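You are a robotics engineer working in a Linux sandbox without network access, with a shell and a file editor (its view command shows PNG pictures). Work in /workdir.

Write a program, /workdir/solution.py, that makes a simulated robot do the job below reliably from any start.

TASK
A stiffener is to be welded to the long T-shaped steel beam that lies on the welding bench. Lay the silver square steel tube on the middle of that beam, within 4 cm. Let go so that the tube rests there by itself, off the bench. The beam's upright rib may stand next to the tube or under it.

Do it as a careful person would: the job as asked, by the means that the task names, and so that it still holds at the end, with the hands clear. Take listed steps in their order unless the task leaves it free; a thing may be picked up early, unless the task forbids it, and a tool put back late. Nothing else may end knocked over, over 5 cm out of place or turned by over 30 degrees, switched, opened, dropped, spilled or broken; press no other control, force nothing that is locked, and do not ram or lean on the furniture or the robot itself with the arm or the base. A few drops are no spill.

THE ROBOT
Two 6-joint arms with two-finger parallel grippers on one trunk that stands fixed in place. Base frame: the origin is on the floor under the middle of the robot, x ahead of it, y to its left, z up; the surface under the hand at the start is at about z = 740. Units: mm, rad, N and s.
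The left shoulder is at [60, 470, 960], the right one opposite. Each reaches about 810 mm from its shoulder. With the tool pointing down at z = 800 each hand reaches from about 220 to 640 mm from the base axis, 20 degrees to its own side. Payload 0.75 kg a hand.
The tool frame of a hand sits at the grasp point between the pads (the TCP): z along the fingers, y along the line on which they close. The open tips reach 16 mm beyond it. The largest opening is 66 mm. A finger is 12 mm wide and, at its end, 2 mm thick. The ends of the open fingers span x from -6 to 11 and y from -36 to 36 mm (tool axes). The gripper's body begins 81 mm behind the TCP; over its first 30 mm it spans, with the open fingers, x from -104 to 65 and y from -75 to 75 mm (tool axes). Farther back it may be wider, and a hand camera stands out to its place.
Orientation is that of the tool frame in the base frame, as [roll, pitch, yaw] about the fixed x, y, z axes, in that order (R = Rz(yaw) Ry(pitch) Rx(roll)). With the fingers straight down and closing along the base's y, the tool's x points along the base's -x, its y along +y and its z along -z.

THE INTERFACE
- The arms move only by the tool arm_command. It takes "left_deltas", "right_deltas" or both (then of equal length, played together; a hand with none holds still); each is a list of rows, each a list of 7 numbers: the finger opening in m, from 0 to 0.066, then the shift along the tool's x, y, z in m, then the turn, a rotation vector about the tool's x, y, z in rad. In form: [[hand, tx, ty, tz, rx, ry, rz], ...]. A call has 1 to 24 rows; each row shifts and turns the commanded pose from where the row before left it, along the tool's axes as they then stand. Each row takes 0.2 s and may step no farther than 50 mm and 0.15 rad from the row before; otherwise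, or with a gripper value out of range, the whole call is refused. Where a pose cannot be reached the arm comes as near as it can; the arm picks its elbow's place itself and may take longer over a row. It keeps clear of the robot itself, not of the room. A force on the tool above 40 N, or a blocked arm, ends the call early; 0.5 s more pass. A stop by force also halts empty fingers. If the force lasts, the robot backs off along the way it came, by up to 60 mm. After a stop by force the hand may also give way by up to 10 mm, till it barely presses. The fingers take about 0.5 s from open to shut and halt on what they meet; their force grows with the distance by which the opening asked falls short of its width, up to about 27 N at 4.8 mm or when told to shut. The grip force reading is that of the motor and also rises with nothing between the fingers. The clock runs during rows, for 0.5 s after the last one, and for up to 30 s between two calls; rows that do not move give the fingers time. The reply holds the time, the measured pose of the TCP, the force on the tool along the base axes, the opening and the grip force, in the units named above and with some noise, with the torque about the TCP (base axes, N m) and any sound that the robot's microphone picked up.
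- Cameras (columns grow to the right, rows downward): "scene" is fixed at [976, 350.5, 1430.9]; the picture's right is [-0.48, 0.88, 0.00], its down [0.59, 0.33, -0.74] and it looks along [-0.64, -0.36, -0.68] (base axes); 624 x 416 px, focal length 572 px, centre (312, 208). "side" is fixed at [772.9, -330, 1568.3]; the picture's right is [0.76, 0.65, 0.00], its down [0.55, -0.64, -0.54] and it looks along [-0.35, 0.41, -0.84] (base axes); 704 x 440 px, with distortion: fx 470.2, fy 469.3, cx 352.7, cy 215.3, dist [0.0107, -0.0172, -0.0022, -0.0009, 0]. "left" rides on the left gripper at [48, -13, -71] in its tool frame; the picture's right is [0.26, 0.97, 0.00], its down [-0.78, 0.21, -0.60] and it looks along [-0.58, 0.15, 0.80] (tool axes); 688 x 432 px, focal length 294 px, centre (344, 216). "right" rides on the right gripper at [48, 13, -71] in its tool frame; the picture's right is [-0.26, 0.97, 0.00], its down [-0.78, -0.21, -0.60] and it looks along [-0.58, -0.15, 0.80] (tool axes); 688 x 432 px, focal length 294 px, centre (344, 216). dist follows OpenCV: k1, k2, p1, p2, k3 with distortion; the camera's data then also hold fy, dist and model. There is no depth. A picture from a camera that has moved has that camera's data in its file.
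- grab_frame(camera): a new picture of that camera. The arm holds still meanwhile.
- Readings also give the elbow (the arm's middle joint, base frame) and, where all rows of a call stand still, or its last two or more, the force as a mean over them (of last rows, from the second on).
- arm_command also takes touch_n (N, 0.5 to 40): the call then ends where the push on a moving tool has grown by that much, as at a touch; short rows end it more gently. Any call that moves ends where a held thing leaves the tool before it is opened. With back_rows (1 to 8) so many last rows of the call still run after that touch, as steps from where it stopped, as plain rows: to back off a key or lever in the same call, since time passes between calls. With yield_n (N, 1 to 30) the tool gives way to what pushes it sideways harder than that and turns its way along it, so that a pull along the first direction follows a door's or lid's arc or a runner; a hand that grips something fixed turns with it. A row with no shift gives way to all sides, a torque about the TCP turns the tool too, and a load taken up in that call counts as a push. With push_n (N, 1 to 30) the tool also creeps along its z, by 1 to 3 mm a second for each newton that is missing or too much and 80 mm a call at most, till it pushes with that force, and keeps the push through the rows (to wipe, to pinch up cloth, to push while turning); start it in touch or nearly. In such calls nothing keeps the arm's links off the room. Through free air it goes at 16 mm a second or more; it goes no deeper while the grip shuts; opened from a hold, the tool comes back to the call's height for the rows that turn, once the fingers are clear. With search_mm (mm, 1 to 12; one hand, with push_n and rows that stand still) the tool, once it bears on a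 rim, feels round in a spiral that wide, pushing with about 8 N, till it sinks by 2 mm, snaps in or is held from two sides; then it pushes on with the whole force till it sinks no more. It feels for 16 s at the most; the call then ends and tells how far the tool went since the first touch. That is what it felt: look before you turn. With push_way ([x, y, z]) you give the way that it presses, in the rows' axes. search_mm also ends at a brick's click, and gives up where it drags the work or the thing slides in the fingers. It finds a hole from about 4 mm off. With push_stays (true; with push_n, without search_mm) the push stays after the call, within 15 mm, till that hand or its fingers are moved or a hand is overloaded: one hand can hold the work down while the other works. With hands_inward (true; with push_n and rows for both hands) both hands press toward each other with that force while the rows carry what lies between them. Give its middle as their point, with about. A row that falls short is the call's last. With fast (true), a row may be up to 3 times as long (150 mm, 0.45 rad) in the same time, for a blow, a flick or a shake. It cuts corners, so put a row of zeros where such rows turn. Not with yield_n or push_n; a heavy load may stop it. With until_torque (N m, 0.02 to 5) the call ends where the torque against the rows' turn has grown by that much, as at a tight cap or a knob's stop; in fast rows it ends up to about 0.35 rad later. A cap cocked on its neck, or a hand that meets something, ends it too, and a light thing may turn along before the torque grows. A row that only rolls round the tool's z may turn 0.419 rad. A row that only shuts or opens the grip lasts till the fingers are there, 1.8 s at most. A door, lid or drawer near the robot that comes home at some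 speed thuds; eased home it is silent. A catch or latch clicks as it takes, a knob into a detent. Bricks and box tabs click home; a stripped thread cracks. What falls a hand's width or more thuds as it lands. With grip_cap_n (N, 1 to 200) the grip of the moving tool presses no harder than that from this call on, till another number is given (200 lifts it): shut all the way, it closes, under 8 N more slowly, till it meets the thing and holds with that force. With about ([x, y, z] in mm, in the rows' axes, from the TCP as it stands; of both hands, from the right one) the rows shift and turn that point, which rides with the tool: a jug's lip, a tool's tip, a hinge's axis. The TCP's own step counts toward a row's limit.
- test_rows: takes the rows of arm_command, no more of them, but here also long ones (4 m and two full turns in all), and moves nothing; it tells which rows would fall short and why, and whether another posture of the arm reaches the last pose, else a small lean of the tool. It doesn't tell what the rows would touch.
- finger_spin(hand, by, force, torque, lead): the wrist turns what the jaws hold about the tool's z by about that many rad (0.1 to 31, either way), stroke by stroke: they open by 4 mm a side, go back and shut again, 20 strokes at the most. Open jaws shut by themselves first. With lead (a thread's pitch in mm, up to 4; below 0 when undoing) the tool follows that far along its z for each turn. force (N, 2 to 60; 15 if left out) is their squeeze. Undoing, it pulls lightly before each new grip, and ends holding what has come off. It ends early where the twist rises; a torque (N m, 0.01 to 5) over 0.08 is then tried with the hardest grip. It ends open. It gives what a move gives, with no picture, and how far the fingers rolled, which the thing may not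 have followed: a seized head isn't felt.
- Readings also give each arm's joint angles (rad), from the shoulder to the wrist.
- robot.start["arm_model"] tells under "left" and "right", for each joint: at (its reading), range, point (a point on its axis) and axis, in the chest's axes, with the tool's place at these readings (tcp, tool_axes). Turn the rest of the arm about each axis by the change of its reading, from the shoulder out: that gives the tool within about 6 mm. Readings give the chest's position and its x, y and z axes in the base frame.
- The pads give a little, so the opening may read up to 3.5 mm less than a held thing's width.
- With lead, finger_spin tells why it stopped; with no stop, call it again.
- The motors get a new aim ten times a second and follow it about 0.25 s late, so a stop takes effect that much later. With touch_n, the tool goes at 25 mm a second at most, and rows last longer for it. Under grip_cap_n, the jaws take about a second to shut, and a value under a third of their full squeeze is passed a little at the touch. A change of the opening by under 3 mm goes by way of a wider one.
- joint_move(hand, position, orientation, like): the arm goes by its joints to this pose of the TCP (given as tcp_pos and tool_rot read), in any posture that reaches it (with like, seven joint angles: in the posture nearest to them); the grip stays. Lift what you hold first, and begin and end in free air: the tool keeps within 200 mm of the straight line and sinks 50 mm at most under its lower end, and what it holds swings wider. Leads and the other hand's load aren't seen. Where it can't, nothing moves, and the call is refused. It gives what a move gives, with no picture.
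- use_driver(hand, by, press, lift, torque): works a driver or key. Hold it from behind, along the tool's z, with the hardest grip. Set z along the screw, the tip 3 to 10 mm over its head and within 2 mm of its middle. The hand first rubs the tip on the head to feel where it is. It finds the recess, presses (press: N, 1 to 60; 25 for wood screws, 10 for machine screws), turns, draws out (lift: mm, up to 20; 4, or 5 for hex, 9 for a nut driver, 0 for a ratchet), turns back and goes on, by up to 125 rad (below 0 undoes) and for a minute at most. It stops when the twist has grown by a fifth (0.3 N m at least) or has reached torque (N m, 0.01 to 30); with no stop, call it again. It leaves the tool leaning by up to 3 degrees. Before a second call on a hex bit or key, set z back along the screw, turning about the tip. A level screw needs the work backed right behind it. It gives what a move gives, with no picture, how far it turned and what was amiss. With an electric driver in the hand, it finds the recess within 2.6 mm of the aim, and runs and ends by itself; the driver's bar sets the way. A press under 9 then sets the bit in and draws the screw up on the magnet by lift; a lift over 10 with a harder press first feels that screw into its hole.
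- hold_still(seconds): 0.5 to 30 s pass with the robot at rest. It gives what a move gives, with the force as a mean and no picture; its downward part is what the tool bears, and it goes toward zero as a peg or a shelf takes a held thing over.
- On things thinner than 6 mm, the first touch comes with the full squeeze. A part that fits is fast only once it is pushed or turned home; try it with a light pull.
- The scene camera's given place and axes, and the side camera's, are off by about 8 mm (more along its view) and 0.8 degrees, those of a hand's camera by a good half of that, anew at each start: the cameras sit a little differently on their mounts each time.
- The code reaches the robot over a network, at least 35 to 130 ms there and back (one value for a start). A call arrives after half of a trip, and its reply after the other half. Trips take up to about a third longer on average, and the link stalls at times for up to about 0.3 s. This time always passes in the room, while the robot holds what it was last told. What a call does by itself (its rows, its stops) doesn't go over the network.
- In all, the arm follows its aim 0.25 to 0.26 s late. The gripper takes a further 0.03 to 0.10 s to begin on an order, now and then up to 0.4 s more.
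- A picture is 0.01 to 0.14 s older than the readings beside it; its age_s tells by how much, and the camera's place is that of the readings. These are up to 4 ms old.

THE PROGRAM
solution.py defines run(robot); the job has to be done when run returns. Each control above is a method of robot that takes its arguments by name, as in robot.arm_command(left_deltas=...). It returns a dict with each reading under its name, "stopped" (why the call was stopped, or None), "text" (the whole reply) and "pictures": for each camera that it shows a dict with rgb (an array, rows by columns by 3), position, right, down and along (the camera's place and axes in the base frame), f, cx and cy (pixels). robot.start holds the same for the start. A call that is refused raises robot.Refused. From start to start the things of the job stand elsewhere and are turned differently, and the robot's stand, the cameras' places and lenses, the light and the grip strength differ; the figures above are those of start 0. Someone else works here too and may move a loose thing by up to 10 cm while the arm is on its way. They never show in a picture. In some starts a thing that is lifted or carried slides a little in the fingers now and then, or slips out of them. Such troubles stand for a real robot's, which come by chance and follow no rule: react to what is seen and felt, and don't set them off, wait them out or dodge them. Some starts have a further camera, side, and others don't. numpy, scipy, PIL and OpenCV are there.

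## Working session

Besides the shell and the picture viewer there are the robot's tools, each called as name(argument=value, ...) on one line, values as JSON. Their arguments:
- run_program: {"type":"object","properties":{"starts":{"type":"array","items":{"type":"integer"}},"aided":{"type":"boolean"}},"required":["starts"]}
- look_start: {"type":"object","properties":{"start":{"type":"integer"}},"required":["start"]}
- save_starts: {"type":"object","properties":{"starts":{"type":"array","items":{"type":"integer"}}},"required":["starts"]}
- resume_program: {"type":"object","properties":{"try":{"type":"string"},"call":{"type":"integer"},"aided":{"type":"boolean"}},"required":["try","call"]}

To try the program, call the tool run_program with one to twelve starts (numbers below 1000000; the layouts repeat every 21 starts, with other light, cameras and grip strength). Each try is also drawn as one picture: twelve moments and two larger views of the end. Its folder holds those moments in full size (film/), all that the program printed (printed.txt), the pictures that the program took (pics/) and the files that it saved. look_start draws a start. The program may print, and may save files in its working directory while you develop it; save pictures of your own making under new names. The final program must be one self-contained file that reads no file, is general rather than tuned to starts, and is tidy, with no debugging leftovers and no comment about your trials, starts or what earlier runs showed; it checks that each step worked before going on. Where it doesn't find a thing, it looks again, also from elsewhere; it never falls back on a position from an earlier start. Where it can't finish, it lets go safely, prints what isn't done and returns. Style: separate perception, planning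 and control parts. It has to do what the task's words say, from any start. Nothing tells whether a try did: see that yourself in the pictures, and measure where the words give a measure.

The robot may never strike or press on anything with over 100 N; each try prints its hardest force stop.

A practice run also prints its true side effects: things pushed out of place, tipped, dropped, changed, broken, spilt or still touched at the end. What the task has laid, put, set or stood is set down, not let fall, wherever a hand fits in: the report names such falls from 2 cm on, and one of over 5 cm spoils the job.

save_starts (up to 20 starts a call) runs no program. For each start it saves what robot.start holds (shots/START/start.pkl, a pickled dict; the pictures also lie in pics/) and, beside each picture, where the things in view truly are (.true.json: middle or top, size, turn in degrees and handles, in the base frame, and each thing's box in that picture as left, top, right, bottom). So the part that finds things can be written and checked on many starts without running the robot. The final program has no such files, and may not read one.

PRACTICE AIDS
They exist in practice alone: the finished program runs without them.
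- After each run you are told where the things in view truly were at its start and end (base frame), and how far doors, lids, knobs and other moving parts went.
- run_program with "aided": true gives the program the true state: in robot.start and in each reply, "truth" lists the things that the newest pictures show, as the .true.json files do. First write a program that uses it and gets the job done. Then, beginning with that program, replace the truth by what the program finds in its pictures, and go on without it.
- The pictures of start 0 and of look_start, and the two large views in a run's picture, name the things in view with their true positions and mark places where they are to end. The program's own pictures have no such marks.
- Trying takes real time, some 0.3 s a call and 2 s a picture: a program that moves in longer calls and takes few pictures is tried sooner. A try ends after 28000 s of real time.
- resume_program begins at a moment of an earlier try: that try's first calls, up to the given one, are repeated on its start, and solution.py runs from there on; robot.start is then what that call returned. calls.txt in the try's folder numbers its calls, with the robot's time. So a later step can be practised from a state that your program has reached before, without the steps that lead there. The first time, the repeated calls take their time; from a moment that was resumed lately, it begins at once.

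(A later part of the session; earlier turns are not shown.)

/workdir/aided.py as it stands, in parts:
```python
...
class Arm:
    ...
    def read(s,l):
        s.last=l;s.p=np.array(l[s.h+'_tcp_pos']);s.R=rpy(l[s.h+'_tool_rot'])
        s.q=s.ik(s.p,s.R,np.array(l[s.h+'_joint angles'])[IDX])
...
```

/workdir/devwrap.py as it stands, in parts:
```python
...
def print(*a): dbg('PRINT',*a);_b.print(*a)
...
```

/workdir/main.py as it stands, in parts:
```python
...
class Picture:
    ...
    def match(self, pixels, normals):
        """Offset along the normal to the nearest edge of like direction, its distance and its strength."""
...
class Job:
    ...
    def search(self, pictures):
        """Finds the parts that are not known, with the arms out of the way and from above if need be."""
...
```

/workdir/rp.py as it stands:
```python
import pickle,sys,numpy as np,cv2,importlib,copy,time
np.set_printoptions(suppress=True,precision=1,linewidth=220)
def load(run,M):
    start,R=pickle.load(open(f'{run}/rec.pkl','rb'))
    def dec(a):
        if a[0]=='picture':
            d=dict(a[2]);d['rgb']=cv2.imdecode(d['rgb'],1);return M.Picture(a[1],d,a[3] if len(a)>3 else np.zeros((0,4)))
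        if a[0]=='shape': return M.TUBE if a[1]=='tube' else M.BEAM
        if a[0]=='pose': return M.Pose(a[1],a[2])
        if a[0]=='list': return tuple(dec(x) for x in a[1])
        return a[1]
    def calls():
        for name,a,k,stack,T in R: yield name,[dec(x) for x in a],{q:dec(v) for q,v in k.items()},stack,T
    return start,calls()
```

```bash
cd /workdir && grep -v 'track' runs/017_start11/out.txt | cut -c1-330
```

```text
   find ['scene', 'right', 'left', 'side'] True 45.2[b0.79/269] 80.1[b0.77/485] 80.3[b0.83/433] 54.1[b0.79/322] 11.6[t0.73/80] 1.3[t0.60/24] 0.0[t0.00/0] 3.5[t0.67/39] along 100.0 out 120.7 skew 20.1 z 760.0 roll 0
   hand ('left', 14)
        p [ 299.1 -330.7 1081.5] lag [  3. -11.   2.  -6.  12.   5.] sag [0. 0. 0. 0. 0. 0.] F [11.  8.  4.] 9 time: 17.4 |right joints allow a turn about the tool's z of: [2.443, -3.491] |, [0.0, 1.0, 0.0], [0.0, 0.0, 1.0]]
   17.4 r park<take_position<g<survey  [ 300. -330. 1080.] miss [-0.9 -0.7  1.5] F [11.  8.  4.] w 65.9 T [340, 100, 760] -70 0 B [460, 0] -90
        p [294.2 235.5 966.7] lag [ -1. -13.   6.  15.  -2. -14.] sag [0. 0. 0. 0. 0. 0.] F [11. -8.  4.] 13 time: 20.6 |left joints allow a turn about the tool's z of: [2.443, -3.491] |, [0.0, 1.0, 0.0], [0.0, 0.0, 1.0]]
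   20.6 l take_position<g              [293.4 234.3 964.1] miss [0.8 1.2 2.6] F [11. -8.  4.] w 65.8 T [340, 100, 760] -70 0 B [460, 0] -90
        p [341.7 107.3 802.4] lag [  2.  16. -13.  15.  -5.  -3.] sag [ -3.  10.  -2.  14.   3. -13.] F [-8. 11.  4.] 8 time: 28.2 |left joints allow a turn about the tool's z of: [2.618, -3.491] |, [0.0, 1.0, 0.0], [0.0, 0.0, 1.0]]
   28.2 l line_up<pick                 [343.5 103.1 811.3] miss [-1.8  4.2 -8.9] F [-8. 11.  4.] w 65.8 T [340, 100, 760] -70 0 B [460, 0] -90
        p [346.3  99.4 815.1] lag [  2. -29.  -1.  14.  -7.  -5.] sag [ 0. -7. -5. 14. -0. -5.] F [-2.  3. -8.] 1 time: 29.0 |left joints allow a turn about the tool's z of: [2.618, -3.491] |, [0.0, 1.0, 0.0], [0.0, 0.0, 1.0]]
   29.0 l line_up<pick                 [343.5 103.1 811.3] miss [ 2.8 -3.7  3.8] F [-2.  3. -8.] w 65.8 T [340, 100, 760] -70 0 B [460, 0] -90
        p [342.  103.8 808.5] lag [  0.  11.  14.  16.  -8. -14.] sag [ 0. -6.  7. 14. -2. -6.] F [ 4. -4.  5.] 1 time: 29.7 |left joints allow a turn about the tool's z of: [2.618, -3.491] |, [0.0, 1.0, 0.0], [0.0, 0.0, 1.0]]
   29.7 l line_up<pick                 [343.5 103.1 811.3] miss [-1.5  0.7 -2.8] F [ 4. -4.  5.] w 65.8 T [340, 100, 760] -70 0 B [460, 0] -90
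        p [338.7 103.6 784.7] lag [  3.  10.  11.   9. -11.  -3.] sag [  0. -12.   6.  17.  -3. -13.] F [ 5. -4.  4.] 3 time: 33.4 |left joints allow a turn about the tool's z of: [2.618, -3.491] |, [0.0, 1.0, 0.0], [0.0, 0.0, 1.0]]
   33.4 l come_down<pick<g             [340.6 102.7 786. ] miss [-1.9  0.9 -1.3] F [ 5. -4.  4.] w 65.8 T [340, 100, 760] -70 0 B [460, 0] -90
        p [340.7 103.1 775.7] lag [ 2. 11.  9. 12. -8. -8.] sag [  1. -13.   3.   8.  -6.  -2.] F [ 2. -1.  6.] 3 time: 34.6 |left joints allow a turn about the tool's z of: [2.618, -3.491] |, [0.0, 1.0, 0.0], [0.0, 0.0, 1.0]]
   34.6 l come_down<pick<g             [340.6 102.7 776. ] miss [ 0.1  0.4 -0.3] F [ 2. -1.  6.] w 65.8 T [340, 100, 760] -70 0 B [460, 0] -90
        p [340.3 103.4 774.9] lag [  1.  10.   7.  16.  -6. -10.] sag [  1. -12.   3.  13.  -3.  -9.] F [-1.  2.  5.] 1 time: 37.0 |left joints allow a turn about the tool's z of: [2.618, -3.491] |, [0.0, 1.0, 0.0], [-0.0001, 0.0, 1.0]]
   37.0 opening 0 -> 39.7
        p [340.9 102.6 795.4] lag [ -1. -43. -11.  11.   3.  -5.] sag [  1. -21.  -2.  13.  -4.  -9.] F [ -3.   1. -15.] 3 time: 38.1 |left joints allow a turn about the tool's z of: [2.618, -3.491] |, [0.0, 1.0, 0.0], [0.0001, 0.0, 1.0]]
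   38.1 l carry<g                      [341.  103.1 794.8] miss [-0.1 -0.5  0.6] F [ -3.   1. -15.] w 39.7 T [341, 99, 781] -70 1 B [460, 0] -90
PRINT corrupt mode 5 beam [ -8. -25.] -1
        p [368.  -19.  788.7] lag [ 5. -5. -8. 11. -5. -1.] sag [  1. -20.  -3.  10.  -2.  -9.] F [-16.  22.  -2.] 12 time: 43.0 |left joints allow a turn about the tool's z of: [2.269, -3.665] |, [0.0, 1.0, 0.0], [0.0001, 0.0, 1.0]]
   43.0 l carry<g                      [368.3 -21.5 793.1] miss [-0.3  2.5 -4.4] F [-16.  22.  -2.] w 39.7 T [367, -22, 774] -93 0 B [460, 0] -90
        p [367.  -22.2 788.7] lag [  2. -60.  10.  13. -11.   1.] sag [  3. -28.  -0.  10. -10.   0.] F [ 14. -20. -12.] 1 time: 43.7 |left joints allow a turn about the tool's z of: [2.269, -3.665] |, [0.0, 1.0, 0.0], [0.0001, 0.0, 1.0]]
   43.7 l carry<g                      [368.3 -21.5 793.1] miss [-1.3 -0.7 -4.4] F [ 14. -20. -12.] w 39.7 T [366, -26, 774] -92 0 B [460, 0] -90
        p [367.9 -22.8 795.1] lag [ -4. -57.  10.  15.   1.  -2.] sag [ -0. -37.   2.  12.  -6.  -0.] F [ 16. -26. -14.] 1 time: 44.5 |left joints allow a turn about the tool's z of: [2.269, -3.665] |, [0.0, 1.0, 0.0], [0.0001, 0.0, 1.0]]
   44.5 l carry<g                      [368.3 -21.5 793.1] miss [-0.4 -1.3  2. ] F [ 16. -26. -14.] w 39.7 T [367, -26, 781] -92 1 B [460, 0] -90
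        p [385.1  -1.8 792.7] lag [ -1. -52.   4.  11.  -4.   2.] sag [ -2. -34.   2.  14.  -4.  -0.] F [ 18. -25. -12.] 4 time: 50.2 |left joints allow a turn about the tool's z of: [2.269, -3.665] |, [0.0, 1.0, 0.0], [0.0001, 0.0, 1.0]]
   50.2 l carry<g                      [383.5  -2.7 791.2] miss [1.6 0.9 1.5] F [ 18. -25. -12.] w 39.7 T [385, -5, 778] -89 1 B [460, 0] -90
        p [423.4  -1.1 792.2] lag [ -3.  -1. -14.  17.   1. -10.] sag [  1. -29.  -4.  12.   1.   1.] F [-22.  25.  -4.] 4 time: 56.0 |left joints allow a turn about the tool's z of: [2.269, -3.84] |, [0.0, 1.0, 0.0], [0.0001, 0.0, 1.0]]
   56.0 l move_over_flange<carry       [424.4  -1.6 790.6] miss [-1.   0.5  1.6] F [-22.  25.  -4.] w 39.7 T [423, -4, 778] -90 1 B [460, 0] -90
        p [425.6  -4.5 780.6] lag [ -0.  11.  14.   9. -22.  -2.] sag [ -1. -24.  -6.  16.  -4.  -8.] F [-11.  12.   9.] 6 time: 59.8 |left joints allow a turn about the tool's z of: [2.269, -3.84] |, [0.0, 1.0, -0.0001], [-0.0001, 0.0001, 1.0]]
   59.8 l lower_onto<set_down          [423.3  -2.  769.9] miss [ 2.3 -2.5 10.7] F [-11.  12.   9.] w 39.7 T [425, -7, 766] -90 0 B [460, 0] -90
   STOP stopped in row 3 (left hand): the force on the tool passed its limit at 40 N (the readings are from after the stop); the commanded pose is now the measured one
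        p [426.2  -5.7 780.6] lag [0. 0. 0. 0. 0. 0.] sag [ -1. -24.  -6.  16.  -4.  -8.] F [-10.  10.  -1.] 3 time: 61.0 |left joints allow a turn about the tool's z of: [2.269, -3.84] |, [0.0, 1.0, 0.0], [0.0, 0.0, 1.0]] |stops so far: 1, the hardest at 40 N |stopped in row 3 (left hand): the force on the to
   61.0 l set_down                     [431.3  -2.  776.9] miss [-5.1 -3.7  3.7] F [-10.  10.  -1.] w 39.7 T [425, -9, 766] -90 1 B [460, 0] -90
        p [426.2 -10.  780.1] lag [  1.  11.  11.   0. -17. -13.] sag [ -1. -24.  -6.  16.  -4.  -8.] F [ 12. -13.  12.] 3 time: 64.2 |left joints allow a turn about the tool's z of: [2.094, -3.84] |, [0.0, 1.0, -0.0002], [-0.0004, 0.0002, 1.0]] |stops so far: 1, the hardest at 40 N
   64.2 l lower_onto<set_down          [426.3  -5.5 769.8] miss [-0.1 -4.5 10.3] F [ 12. -13.  12.] w 39.7 T [426, -13, 766] -90 0 B [460, 0] -90
        p [425.9 -10.5 780.1] lag [ -0. -12.  -1.  11.  -1.  -7.] sag [ -1. -12.   0.  16.  -4.  -8.] F [ 13. -14.  -2.] 1 time: 65.0 |left joints allow a turn about the tool's z of: [2.269, -3.84] |, [0.0, 1.0, 0.0], [0.0, 0.0, 1.0]] |stops so far: 1, the hardest at 40 N
        p [424.4 -12.5 780.9] lag [ -3. -11.  -0.   5.  -0.  -7.] sag [ -1. -12.   0.  16.  -4.  -8.] F [ 13. -16.  -2.] 1 time: 66.2 |left joints allow a turn about the tool's z of: [2.269, -3.84] |, [0.0, 1.0, 0.0], [0.0, 0.0, 1.0]] |stops so far: 1, the hardest at 40 N
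   66.2 opening 43 -> 44.0
        p [436.9 -13.4 820. ] lag [ -1. -28. -12.  -4.   7.   5.] sag [ -1. -12.   0.  16.  -4.  -8.] F [-4.  5. -8.] 10 time: 68.8 |left joints allow a turn about the tool's z of: [2.269, -3.84] |, [0.0, 1.0, 0.0], [0.0, 0.0, 1.0]] |stops so far: 1, the hardest at 40 N
   68.8 l open_and_rise<set_down       [436.4 -12.5 816.9] miss [ 0.5 -0.9  3.1] F [-4.  5. -8.] w 44.0 T [428, -16, 766] -90 0 B [462, -1] -90
        p [437.9 -13.2 820.6] lag [ -1. -29. -10.   1.   6.  -4.] sag [ 1. -5. -4. 16.  2.  3.] F [-2.  2. -8.] 1 time: 69.8 |left joints allow a turn about the tool's z of: [2.269, -3.84] |, [0.0, 1.0, 0.0], [0.0, 0.0, 1.0]] |stops so far: 1, the hardest at 40 N
   69.8 opening 66 -> 65.8
        p [416.7 -12.1 831.8] lag [  2. -27.  11.  -9.  -8.   6.] sag [ 1. -5. -4. 16.  2.  3.] F [ 14. -21.  -4.] 4 time: 71.2 |left joints allow a turn about the tool's z of: [2.443, -3.491] |, [0.0, 1.0, 0.0], [0.0, 0.0, 1.0]] |stops so far: 1, the hardest at 40 N
   71.2 l line_up<push                 [419.2  -9.  829.3] miss [-2.5 -3.1  2.5] F [ 14. -21.  -4.] w 65.8 T [428, -16, 766] -90 0 B [462, -1] -90
        p [422.5 -13.3 830.6] lag [  2.  19. -13.   1.   4.  -5.] sag [-0. -4.  3. -8. -3.  4.] F [-13.  20.   1.] 1 time: 74.3 |left joints allow a turn about the tool's z of: [2.443, -3.491] |, [0.0, 1.0, 0.0], [0.0, 0.0, 1.0]] |stops so far: 1, the hardest at 40 N
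   74.3 l line_up<push                 [422.4 -15.7 833.2] miss [ 0.1  2.4 -2.6] F [-13.  20.   1.] w 65.8 T [428, -16, 766] -90 0 B [462, -1] -90
        p [422.8 -17.5 808.5] lag [ -0.  19. -11.   6.  -6.  -9.] sag [ 0. -4. -5.  2. -1. -4.] F [-9. 14.  4.] 3 time: 77.2 |left joints allow a turn about the tool's z of: [2.443, -3.491] |, [0.0, 1.0, 0.0], [0.0, 0.0, 1.0]] |stops so far: 1, the hardest at 40 N
   77.2 l come_down<push               [422.8 -16.3 807.3] miss [-0.  -1.2  1.2] F [-9. 14.  4.] w 65.8 T [428, -16, 766] -90 0 B [462, -1] -90
        p [422.3 -16.  795.2] lag [-3. 17.  2.  8. -2. -9.] sag [  0.  -4.  -3.   7.  -1. -11.] F [-0. -0.  4.] 3 time: 78.3 |left joints allow a turn about the tool's z of: [2.443, -3.491] |, [0.0, 1.0, 0.0], [0.0, 0.0, 1.0]] |stops so far: 1, the hardest at 40 N
   78.3 l come_down<push               [422.8 -16.3 797.3] miss [-0.5  0.3 -2.1] F [-0. -0.  4.] w 65.8 T [428, -16, 766] -90 0 B [462, -1] -90
        p [444.5 -19.8 796.1] lag [-14.  15. -12.   2.  -3. -11.] sag [ -1.  -6.  -6.   7.   3. -11.] F [-20.  23.   4.] 10 time: 80.9 |left joints allow a turn about the tool's z of: [2.443, -3.491] |, [0.0, 1.0, 0.0], [-0.0001, 0.0, 1.0]] |stops so far: 1, the hardest at 40 N
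   80.9 l push                         [451.4 -16.4 797.3] miss [-6.9 -3.4 -1.2] F [-20.  23.   4.] w 65.9 T [439, -17, 766] -90 0 B [462, -1] -90
        p [437.  -18.4 800.4] lag [  2. -28.  10.  -2.  -5.   3.] sag [ -1.  -6.  -6.   7.   3. -11.] F [ 15. -23.  -5.] 2 time: 81.8 |left joints allow a turn about the tool's z of: [2.443, -3.491] |, [0.0, 1.0, 0.0], [0.0, 0.0, 1.0]] |stops so far: 1, the hardest at 40 N
   81.8 l push                         [436.4 -16.4 797.3] miss [ 0.6 -2.   3.1] F [ 15. -23.  -5.] w 65.8 T [439, -17, 766] -90 0 B [462, -1] -90
        p [436.3 -17.7 835.9] lag [  1. -24. -15.   6.  12.  -8.] sag [ 0. -5.  2. -1.  0.  2.] F [-2.  4. -9.] 5 time: 83.4 |left joints allow a turn about the tool's z of: [2.443, -3.491] |, [0.0, 1.0, 0.0], [0.0, 0.0, 1.0]] |stops so far: 1, the hardest at 40 N
   83.4 l rise<push                    [437.  -18.4 836.4] miss [-0.7  0.7 -0.5] F [-2.  4. -9.] w 65.8 T [439, -17, 766] -90 0 B [462, -1] -90
   hand ('left', 10)
        p [440.1 120.2 975.9] lag [ -5. -14. -23.  -0.  15.  -8.] sag [ 0. -1. -7.  5.  7. -7.] F [-5.  2. -9.] 7 time: 85.4 |left joints allow a turn about the tool's z of: [2.094, -4.014] |, [0.0, 1.0, 0.0], [0.0, 0.0, 1.0]] |stops so far: 1, the hardest at 40 N
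   85.4 l take_position<g              [442.8 121.8 973. ] miss [-2.7 -1.6  2.9] F [-5.  2. -9.] w 65.8 T [439, -17, 766] -90 0 B [462, -1] -90
PRINT Done: the tube rests on the flange, 23 mm beside the rib's middle and 10 mm along from the beam's middle.
```

```bash
cd /workdir && cat > sup.py <<'EOF'
import re,sys,glob,numpy as np
rows=[]
for f in sorted(glob.glob('runs/01[3-7]_*/out.txt')):
    if '016_start11' in f: continue
    L=open(f).read().split('\n');last=''
    for l in L:
        m=re.match(r'\s+[\d.]+ [lr] (\S+)',l)
        if m: last=m[1].split('<')[0]+'<'+(m[1].split('<')+[''])[1]
        m=re.match(r'\s+track (left|right) (\w+) (.*?)( along|$)',l)
        if m:
            fits=re.findall(r'(-?[\d.]+)\[(.*?)\]',m[3])
            best=max(fits,key=lambda x:float(x[0]))
            t=re.search(r't([\d.]+)/(\d+)',best[1]);b=re.search(r'b([\d.]+)/(\d+)',best[1])
            rows.append((last,m[2],float(t[1]),int(t[2]),float(b[1]) if b else np.nan,f[5:-8],float(best[0])))
for k in sorted({r[0] for r in rows}):
    R=[r for r in rows if r[0]==k and r[1]!='lost']
    if not R: continue
    t=np.array([r[2] for r in R]);b=np.array([r[4] for r in R])
    print(f'{k:28s}',len(R),'tube',np.percentile(t,[0,2,10,50]).round(2),'beam',np.nanpercentile(b,[0,2,10,50]).round(2) if np.isfinite(b).any() else '', min(R,key=lambda r:r[2])[5])
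print([r for r in rows if r[1]=='lost'])
EOF
python sup.py; ls runs/016_start11; tail -5 runs/016_start11/printed.txt; cat lib.py; cat t5.py
```

```text
carry<                       75 tube [0.67 0.69 0.72 0.82] beam [0.69 0.71 0.74 0.8 ] 015_start104
carry<g                      25 tube [0.61 0.65 0.74 0.81] beam [0.66 0.69 0.73 0.78] 016_start7
come_down<pick               51 tube [0.63 0.65 0.7  0.79] beam  016_start7
line_up<                     31 tube [0.7  0.71 0.75 0.79] beam [0.73 0.74 0.78 0.81] 015_start104
line_up<pick                 46 tube [0.59 0.66 0.72 0.83] beam [0.76 0.78 0.79 0.82] 016_start7
line_up<push                 52 tube [0.55 0.57 0.64 0.76] beam [0.73 0.74 0.74 0.78] 016_start7
move_over_flange<            12 tube [0.7  0.71 0.74 0.78] beam [0.81 0.81 0.82 0.84] 015_start50
move_over_flange<carry       38 tube [0.61 0.62 0.7  0.76] beam [0.76 0.77 0.8  0.83] 016_start7
set_down<                    46 tube [0.62 0.64 0.68 0.77] beam [0.79 0.8  0.81 0.84] 016_start7
take_position<               24 tube [0.64 0.65 0.66 0.73] beam [0.71 0.72 0.75 0.78] 015_start104
take_position<g              31 tube [0.51 0.56 0.64 0.73] beam [0.69 0.71 0.72 0.77] 016_start7
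take_position<survey         84 tube [0.56 0.58 0.65 0.75] beam [0.68 0.71 0.73 0.77] 013_start104
[('take_position<g', 'lost', 0.45, 54, 0.79, '016_start2', 51.6), ('take_position<g', 'lost', 0.86, 72, 0.44, '016_start2', 30.6), ('come_down<pick', 'lost', 0.3, 126, nan, '016_start3', -0.6), ('take_position<g', 'lost', 0.18, 91, 0.78, '016_start5', 42.1), ('take_position<g', 'lost', 0.25, 74, 0.85, '016_start6', 74.8), ('take_position<g', 'lost', 0.46, 99, 0.76, '016_start7', 40.0), ('take_position<g', 'lost', 0.22, 136, 0.75, '016_start8', 35.8), ('carry<g', 'lost', 0.88, 135, 0.37, '016_start9', 30.7)]
calls.txt
film
film.png
out.txt
pics
printed.txt
solution.py
Setback: the tube or the beam's middle is out of reach
Setback: the tube or the beam's middle is out of reach
Setback: the tube or the beam's middle is out of reach
Setback: the tube or the beam's middle is out of reach
Not done: the tube is not known to rest on the beam's middle; the tube or the beam's middle is out of reach
import pickle,json,glob,numpy as np,cv2
def load(n):
    s=pickle.load(open(f'shots/{n}/start.pkl','rb'))
    T={}
    for f in glob.glob(f'shots/{n}/pics/*.true.json'):
        for t in json.load(open(f))['things']: T[t['name']]=t
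    return s,T
import rp,main as M,numpy as np,sys
start,calls=rp.load('runs/014_start107',M);S=M.Scene(start);n=0
for name,a,k,stack,T in calls:
    if name=='nudge': break
    if name=='release' : n+=1
    if name=='take' and n: break
    r=getattr(S,name)(*a,**k)
    if name=='track' and n and a[0].name=='left':
        L=M.Layout(S.pose(M.TUBE),S.pose(M.BEAM),np.array([60,470,960.]));t=T['box tube']
        print(r,stack[:2],round(L.along,1),round(L.out,1),S.pose(M.TUBE).six()[2],S.pose(M.TUBE).six()[3:]/M.DEG,'true',t['centre'],t['tilt'],T['tee beam']['centre'])
```

```bash
cd /workdir && export OMP_NUM_THREADS=1 && cat > arm3.py <<'EOF'
import pickle,glob,sys,numpy as np
np.set_printoptions(suppress=True,precision=0,linewidth=220)
for d in sys.argv[1:]:
    A=pickle.load(open(d+'/arm.pkl','rb'));print(d)
    h=A[-1]['hand'];A=[a for a in A if a['hand']==h]
    print('    ',' '.join(f"{('F' if a['free'] else 'c')+('H' if a['w']<41 else '')+('S' if a['stopped'] else ''):>4s}" for a in A))
    for j in (0,3,5):
        print('lag',j,' '.join(f"{(a['command']-a['angles'])[j]*1e3:4.0f}" for a in A))
        if j==3: print('want ',' '.join(f"{np.clip((a['goal']-a['before'][0])[j]*1e3,-999,999):4.0f}" for a in A))
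EOF
python arm3.py runs/015_start{107,45,49,51,53,54} runs/014_start107
```

```text
runs/015_start107
        F    F    F    F    F   FH   FH   FH   cH   cH   cH    F    F    F    F    c    F    F    F
lag 0    7    7    5    8    1    1    5   -3    0   -7   -7   -1    3    1   -0  -14    3    2   -8
lag 3    2   12   11    6   21   12   15   16    9    5   13    6    3    7   14   12    9    8   12
want   100   19   10    4   -0   -2   42   25    6   -8   11   -9 -442  -46   -3   50  -27   23  368
lag 5    1    0   -1    0  -22   -6   -9   -3    2   -4  -23    0   -3   -5   -8  -15   -1   -3  -10
runs/015_start45
        F    F    F    F    F    F   FH   FH   FH   FH   cH  cHS   cH    F    F    F    F    F    c    F    F    F
lag 0   -2    3    1   -3   -4   -0    1    3    4   -5   -5    0    1   -1    3   -1   -6   -4  -16   -0   -1   -2
lag 3    4    4   -6    3    5   -1    6    6   11   13   15    0    4   -3    1    3   14   14   -1    9   12   -4
want   251  147  -43   -8   46   17  -38  -32    0   16   23   -5    7  -23 -337  -54   11   10   28  -30   -1  175
lag 5   -5    4   12    0   -6    4    2   -9   -9   -5  -14    0  -25    8   -1   -0  -10  -12   -5   -8  -11    3
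runs/015_start49
        F    F    F    F    F   FH   FH   FH   cH   cH   cH    F    F    F    F    F    c    F    F    F
lag 0   -3    5    2   -1    1    0    0   -5   -1  -11   -8   -3    2   -5   -2    2  -17    2   -1   -6
lag 3    8    8   12    9    9    4   13   17   11   -1    5    3   -4    9    3   -1    1    6   14    8
want    50   44    1    5    1   -9   32   38    7   -8    4   -8 -487  -27   -7  -13   29  -18   24  456
lag 5   -7   -3   -8   -8   -8    1  -13  -11   -6  -12  -23   -3   -1  -10    4    9  -13   -0  -12   -7
runs/015_start51
        F    F    F    F    F   FH   FH   FH   FH   cH   cH   cH    F    F    F    F    c    F    F    F
lag 0   -6    3    4    2    1   -2    2   -1   -2   -1   -9  -10   -0    3    2   -3  -19    1   -1   -5
lag 3    4    7    4   -0    0    1    6    9    7    3   -2   -1   -1   -5    1    8   -0    1    9    7
want   169   25    3    7    3  -11    2    2    2    5   -7    1   -9 -362  -22    1   47  -24   15  306
lag 5   -5   -1    2   -1   -1    6   -8  -15   -8   -1   -6  -15    1    1   -3   -6   -8    1   -9   -8
runs/015_start53
        F    F    F    F    F   FH   FH   FH   FH   cH   cH   cH    F    F    F    F    F    c    F    F    F
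lag 0   -1    2   -1    2   -4    1    2    2   -1    2   -8   -8    0    2   -1    3    4  -14    2    2   -1
lag 3   -1    5    7   11   12    5   12   10    4    7    4    2    3    4    9   -3   -3    1   -3    6    1
want    82   12    6   19    9  -13   36    4   -2   -1    1    9   -7 -457   14  -15  -17   42  -20   22  380
lag 5   -4    1    1  -12  -15   -4   -7   -2   -2   -0   -9  -15   -1   -5  -12    7    7   -6    6   -4   -6
runs/015_start54
        F    F    F    F    F   FH   FH   FH   cH   cH   cH    F    F    F    F    c    F    F    F
lag 0   -3    5    6    7    5    0    3   -1   -3   -2    3   -3    2   -2   -3  -14    3    1   -4
lag 3    8    6    1    9    2   18   12    9    5    7    8    6    4   18   16    6    3   13    9
want   219   25   -2   24   18  -13   -4  -35   -4   -7   -3  -10 -328    3    8   41  -33    9  227
lag 5   -6   -4    3   -5    6  -12  -10   -4   -1   -5  -11   -2   -2  -10   -8   -9   -0   -8   -8Traceback (most recent call last):
  File "/workdir/arm3.py", line 4, in <module>
    A=pickle.load(open(d+'/arm.pkl','rb'));print(d)
                  ~~~~^^^^^^^^^^^^^^^^^^^
FileNotFoundError: [Errno 2] No such file or directory: 'runs/014_start107/arm.pkl'
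```

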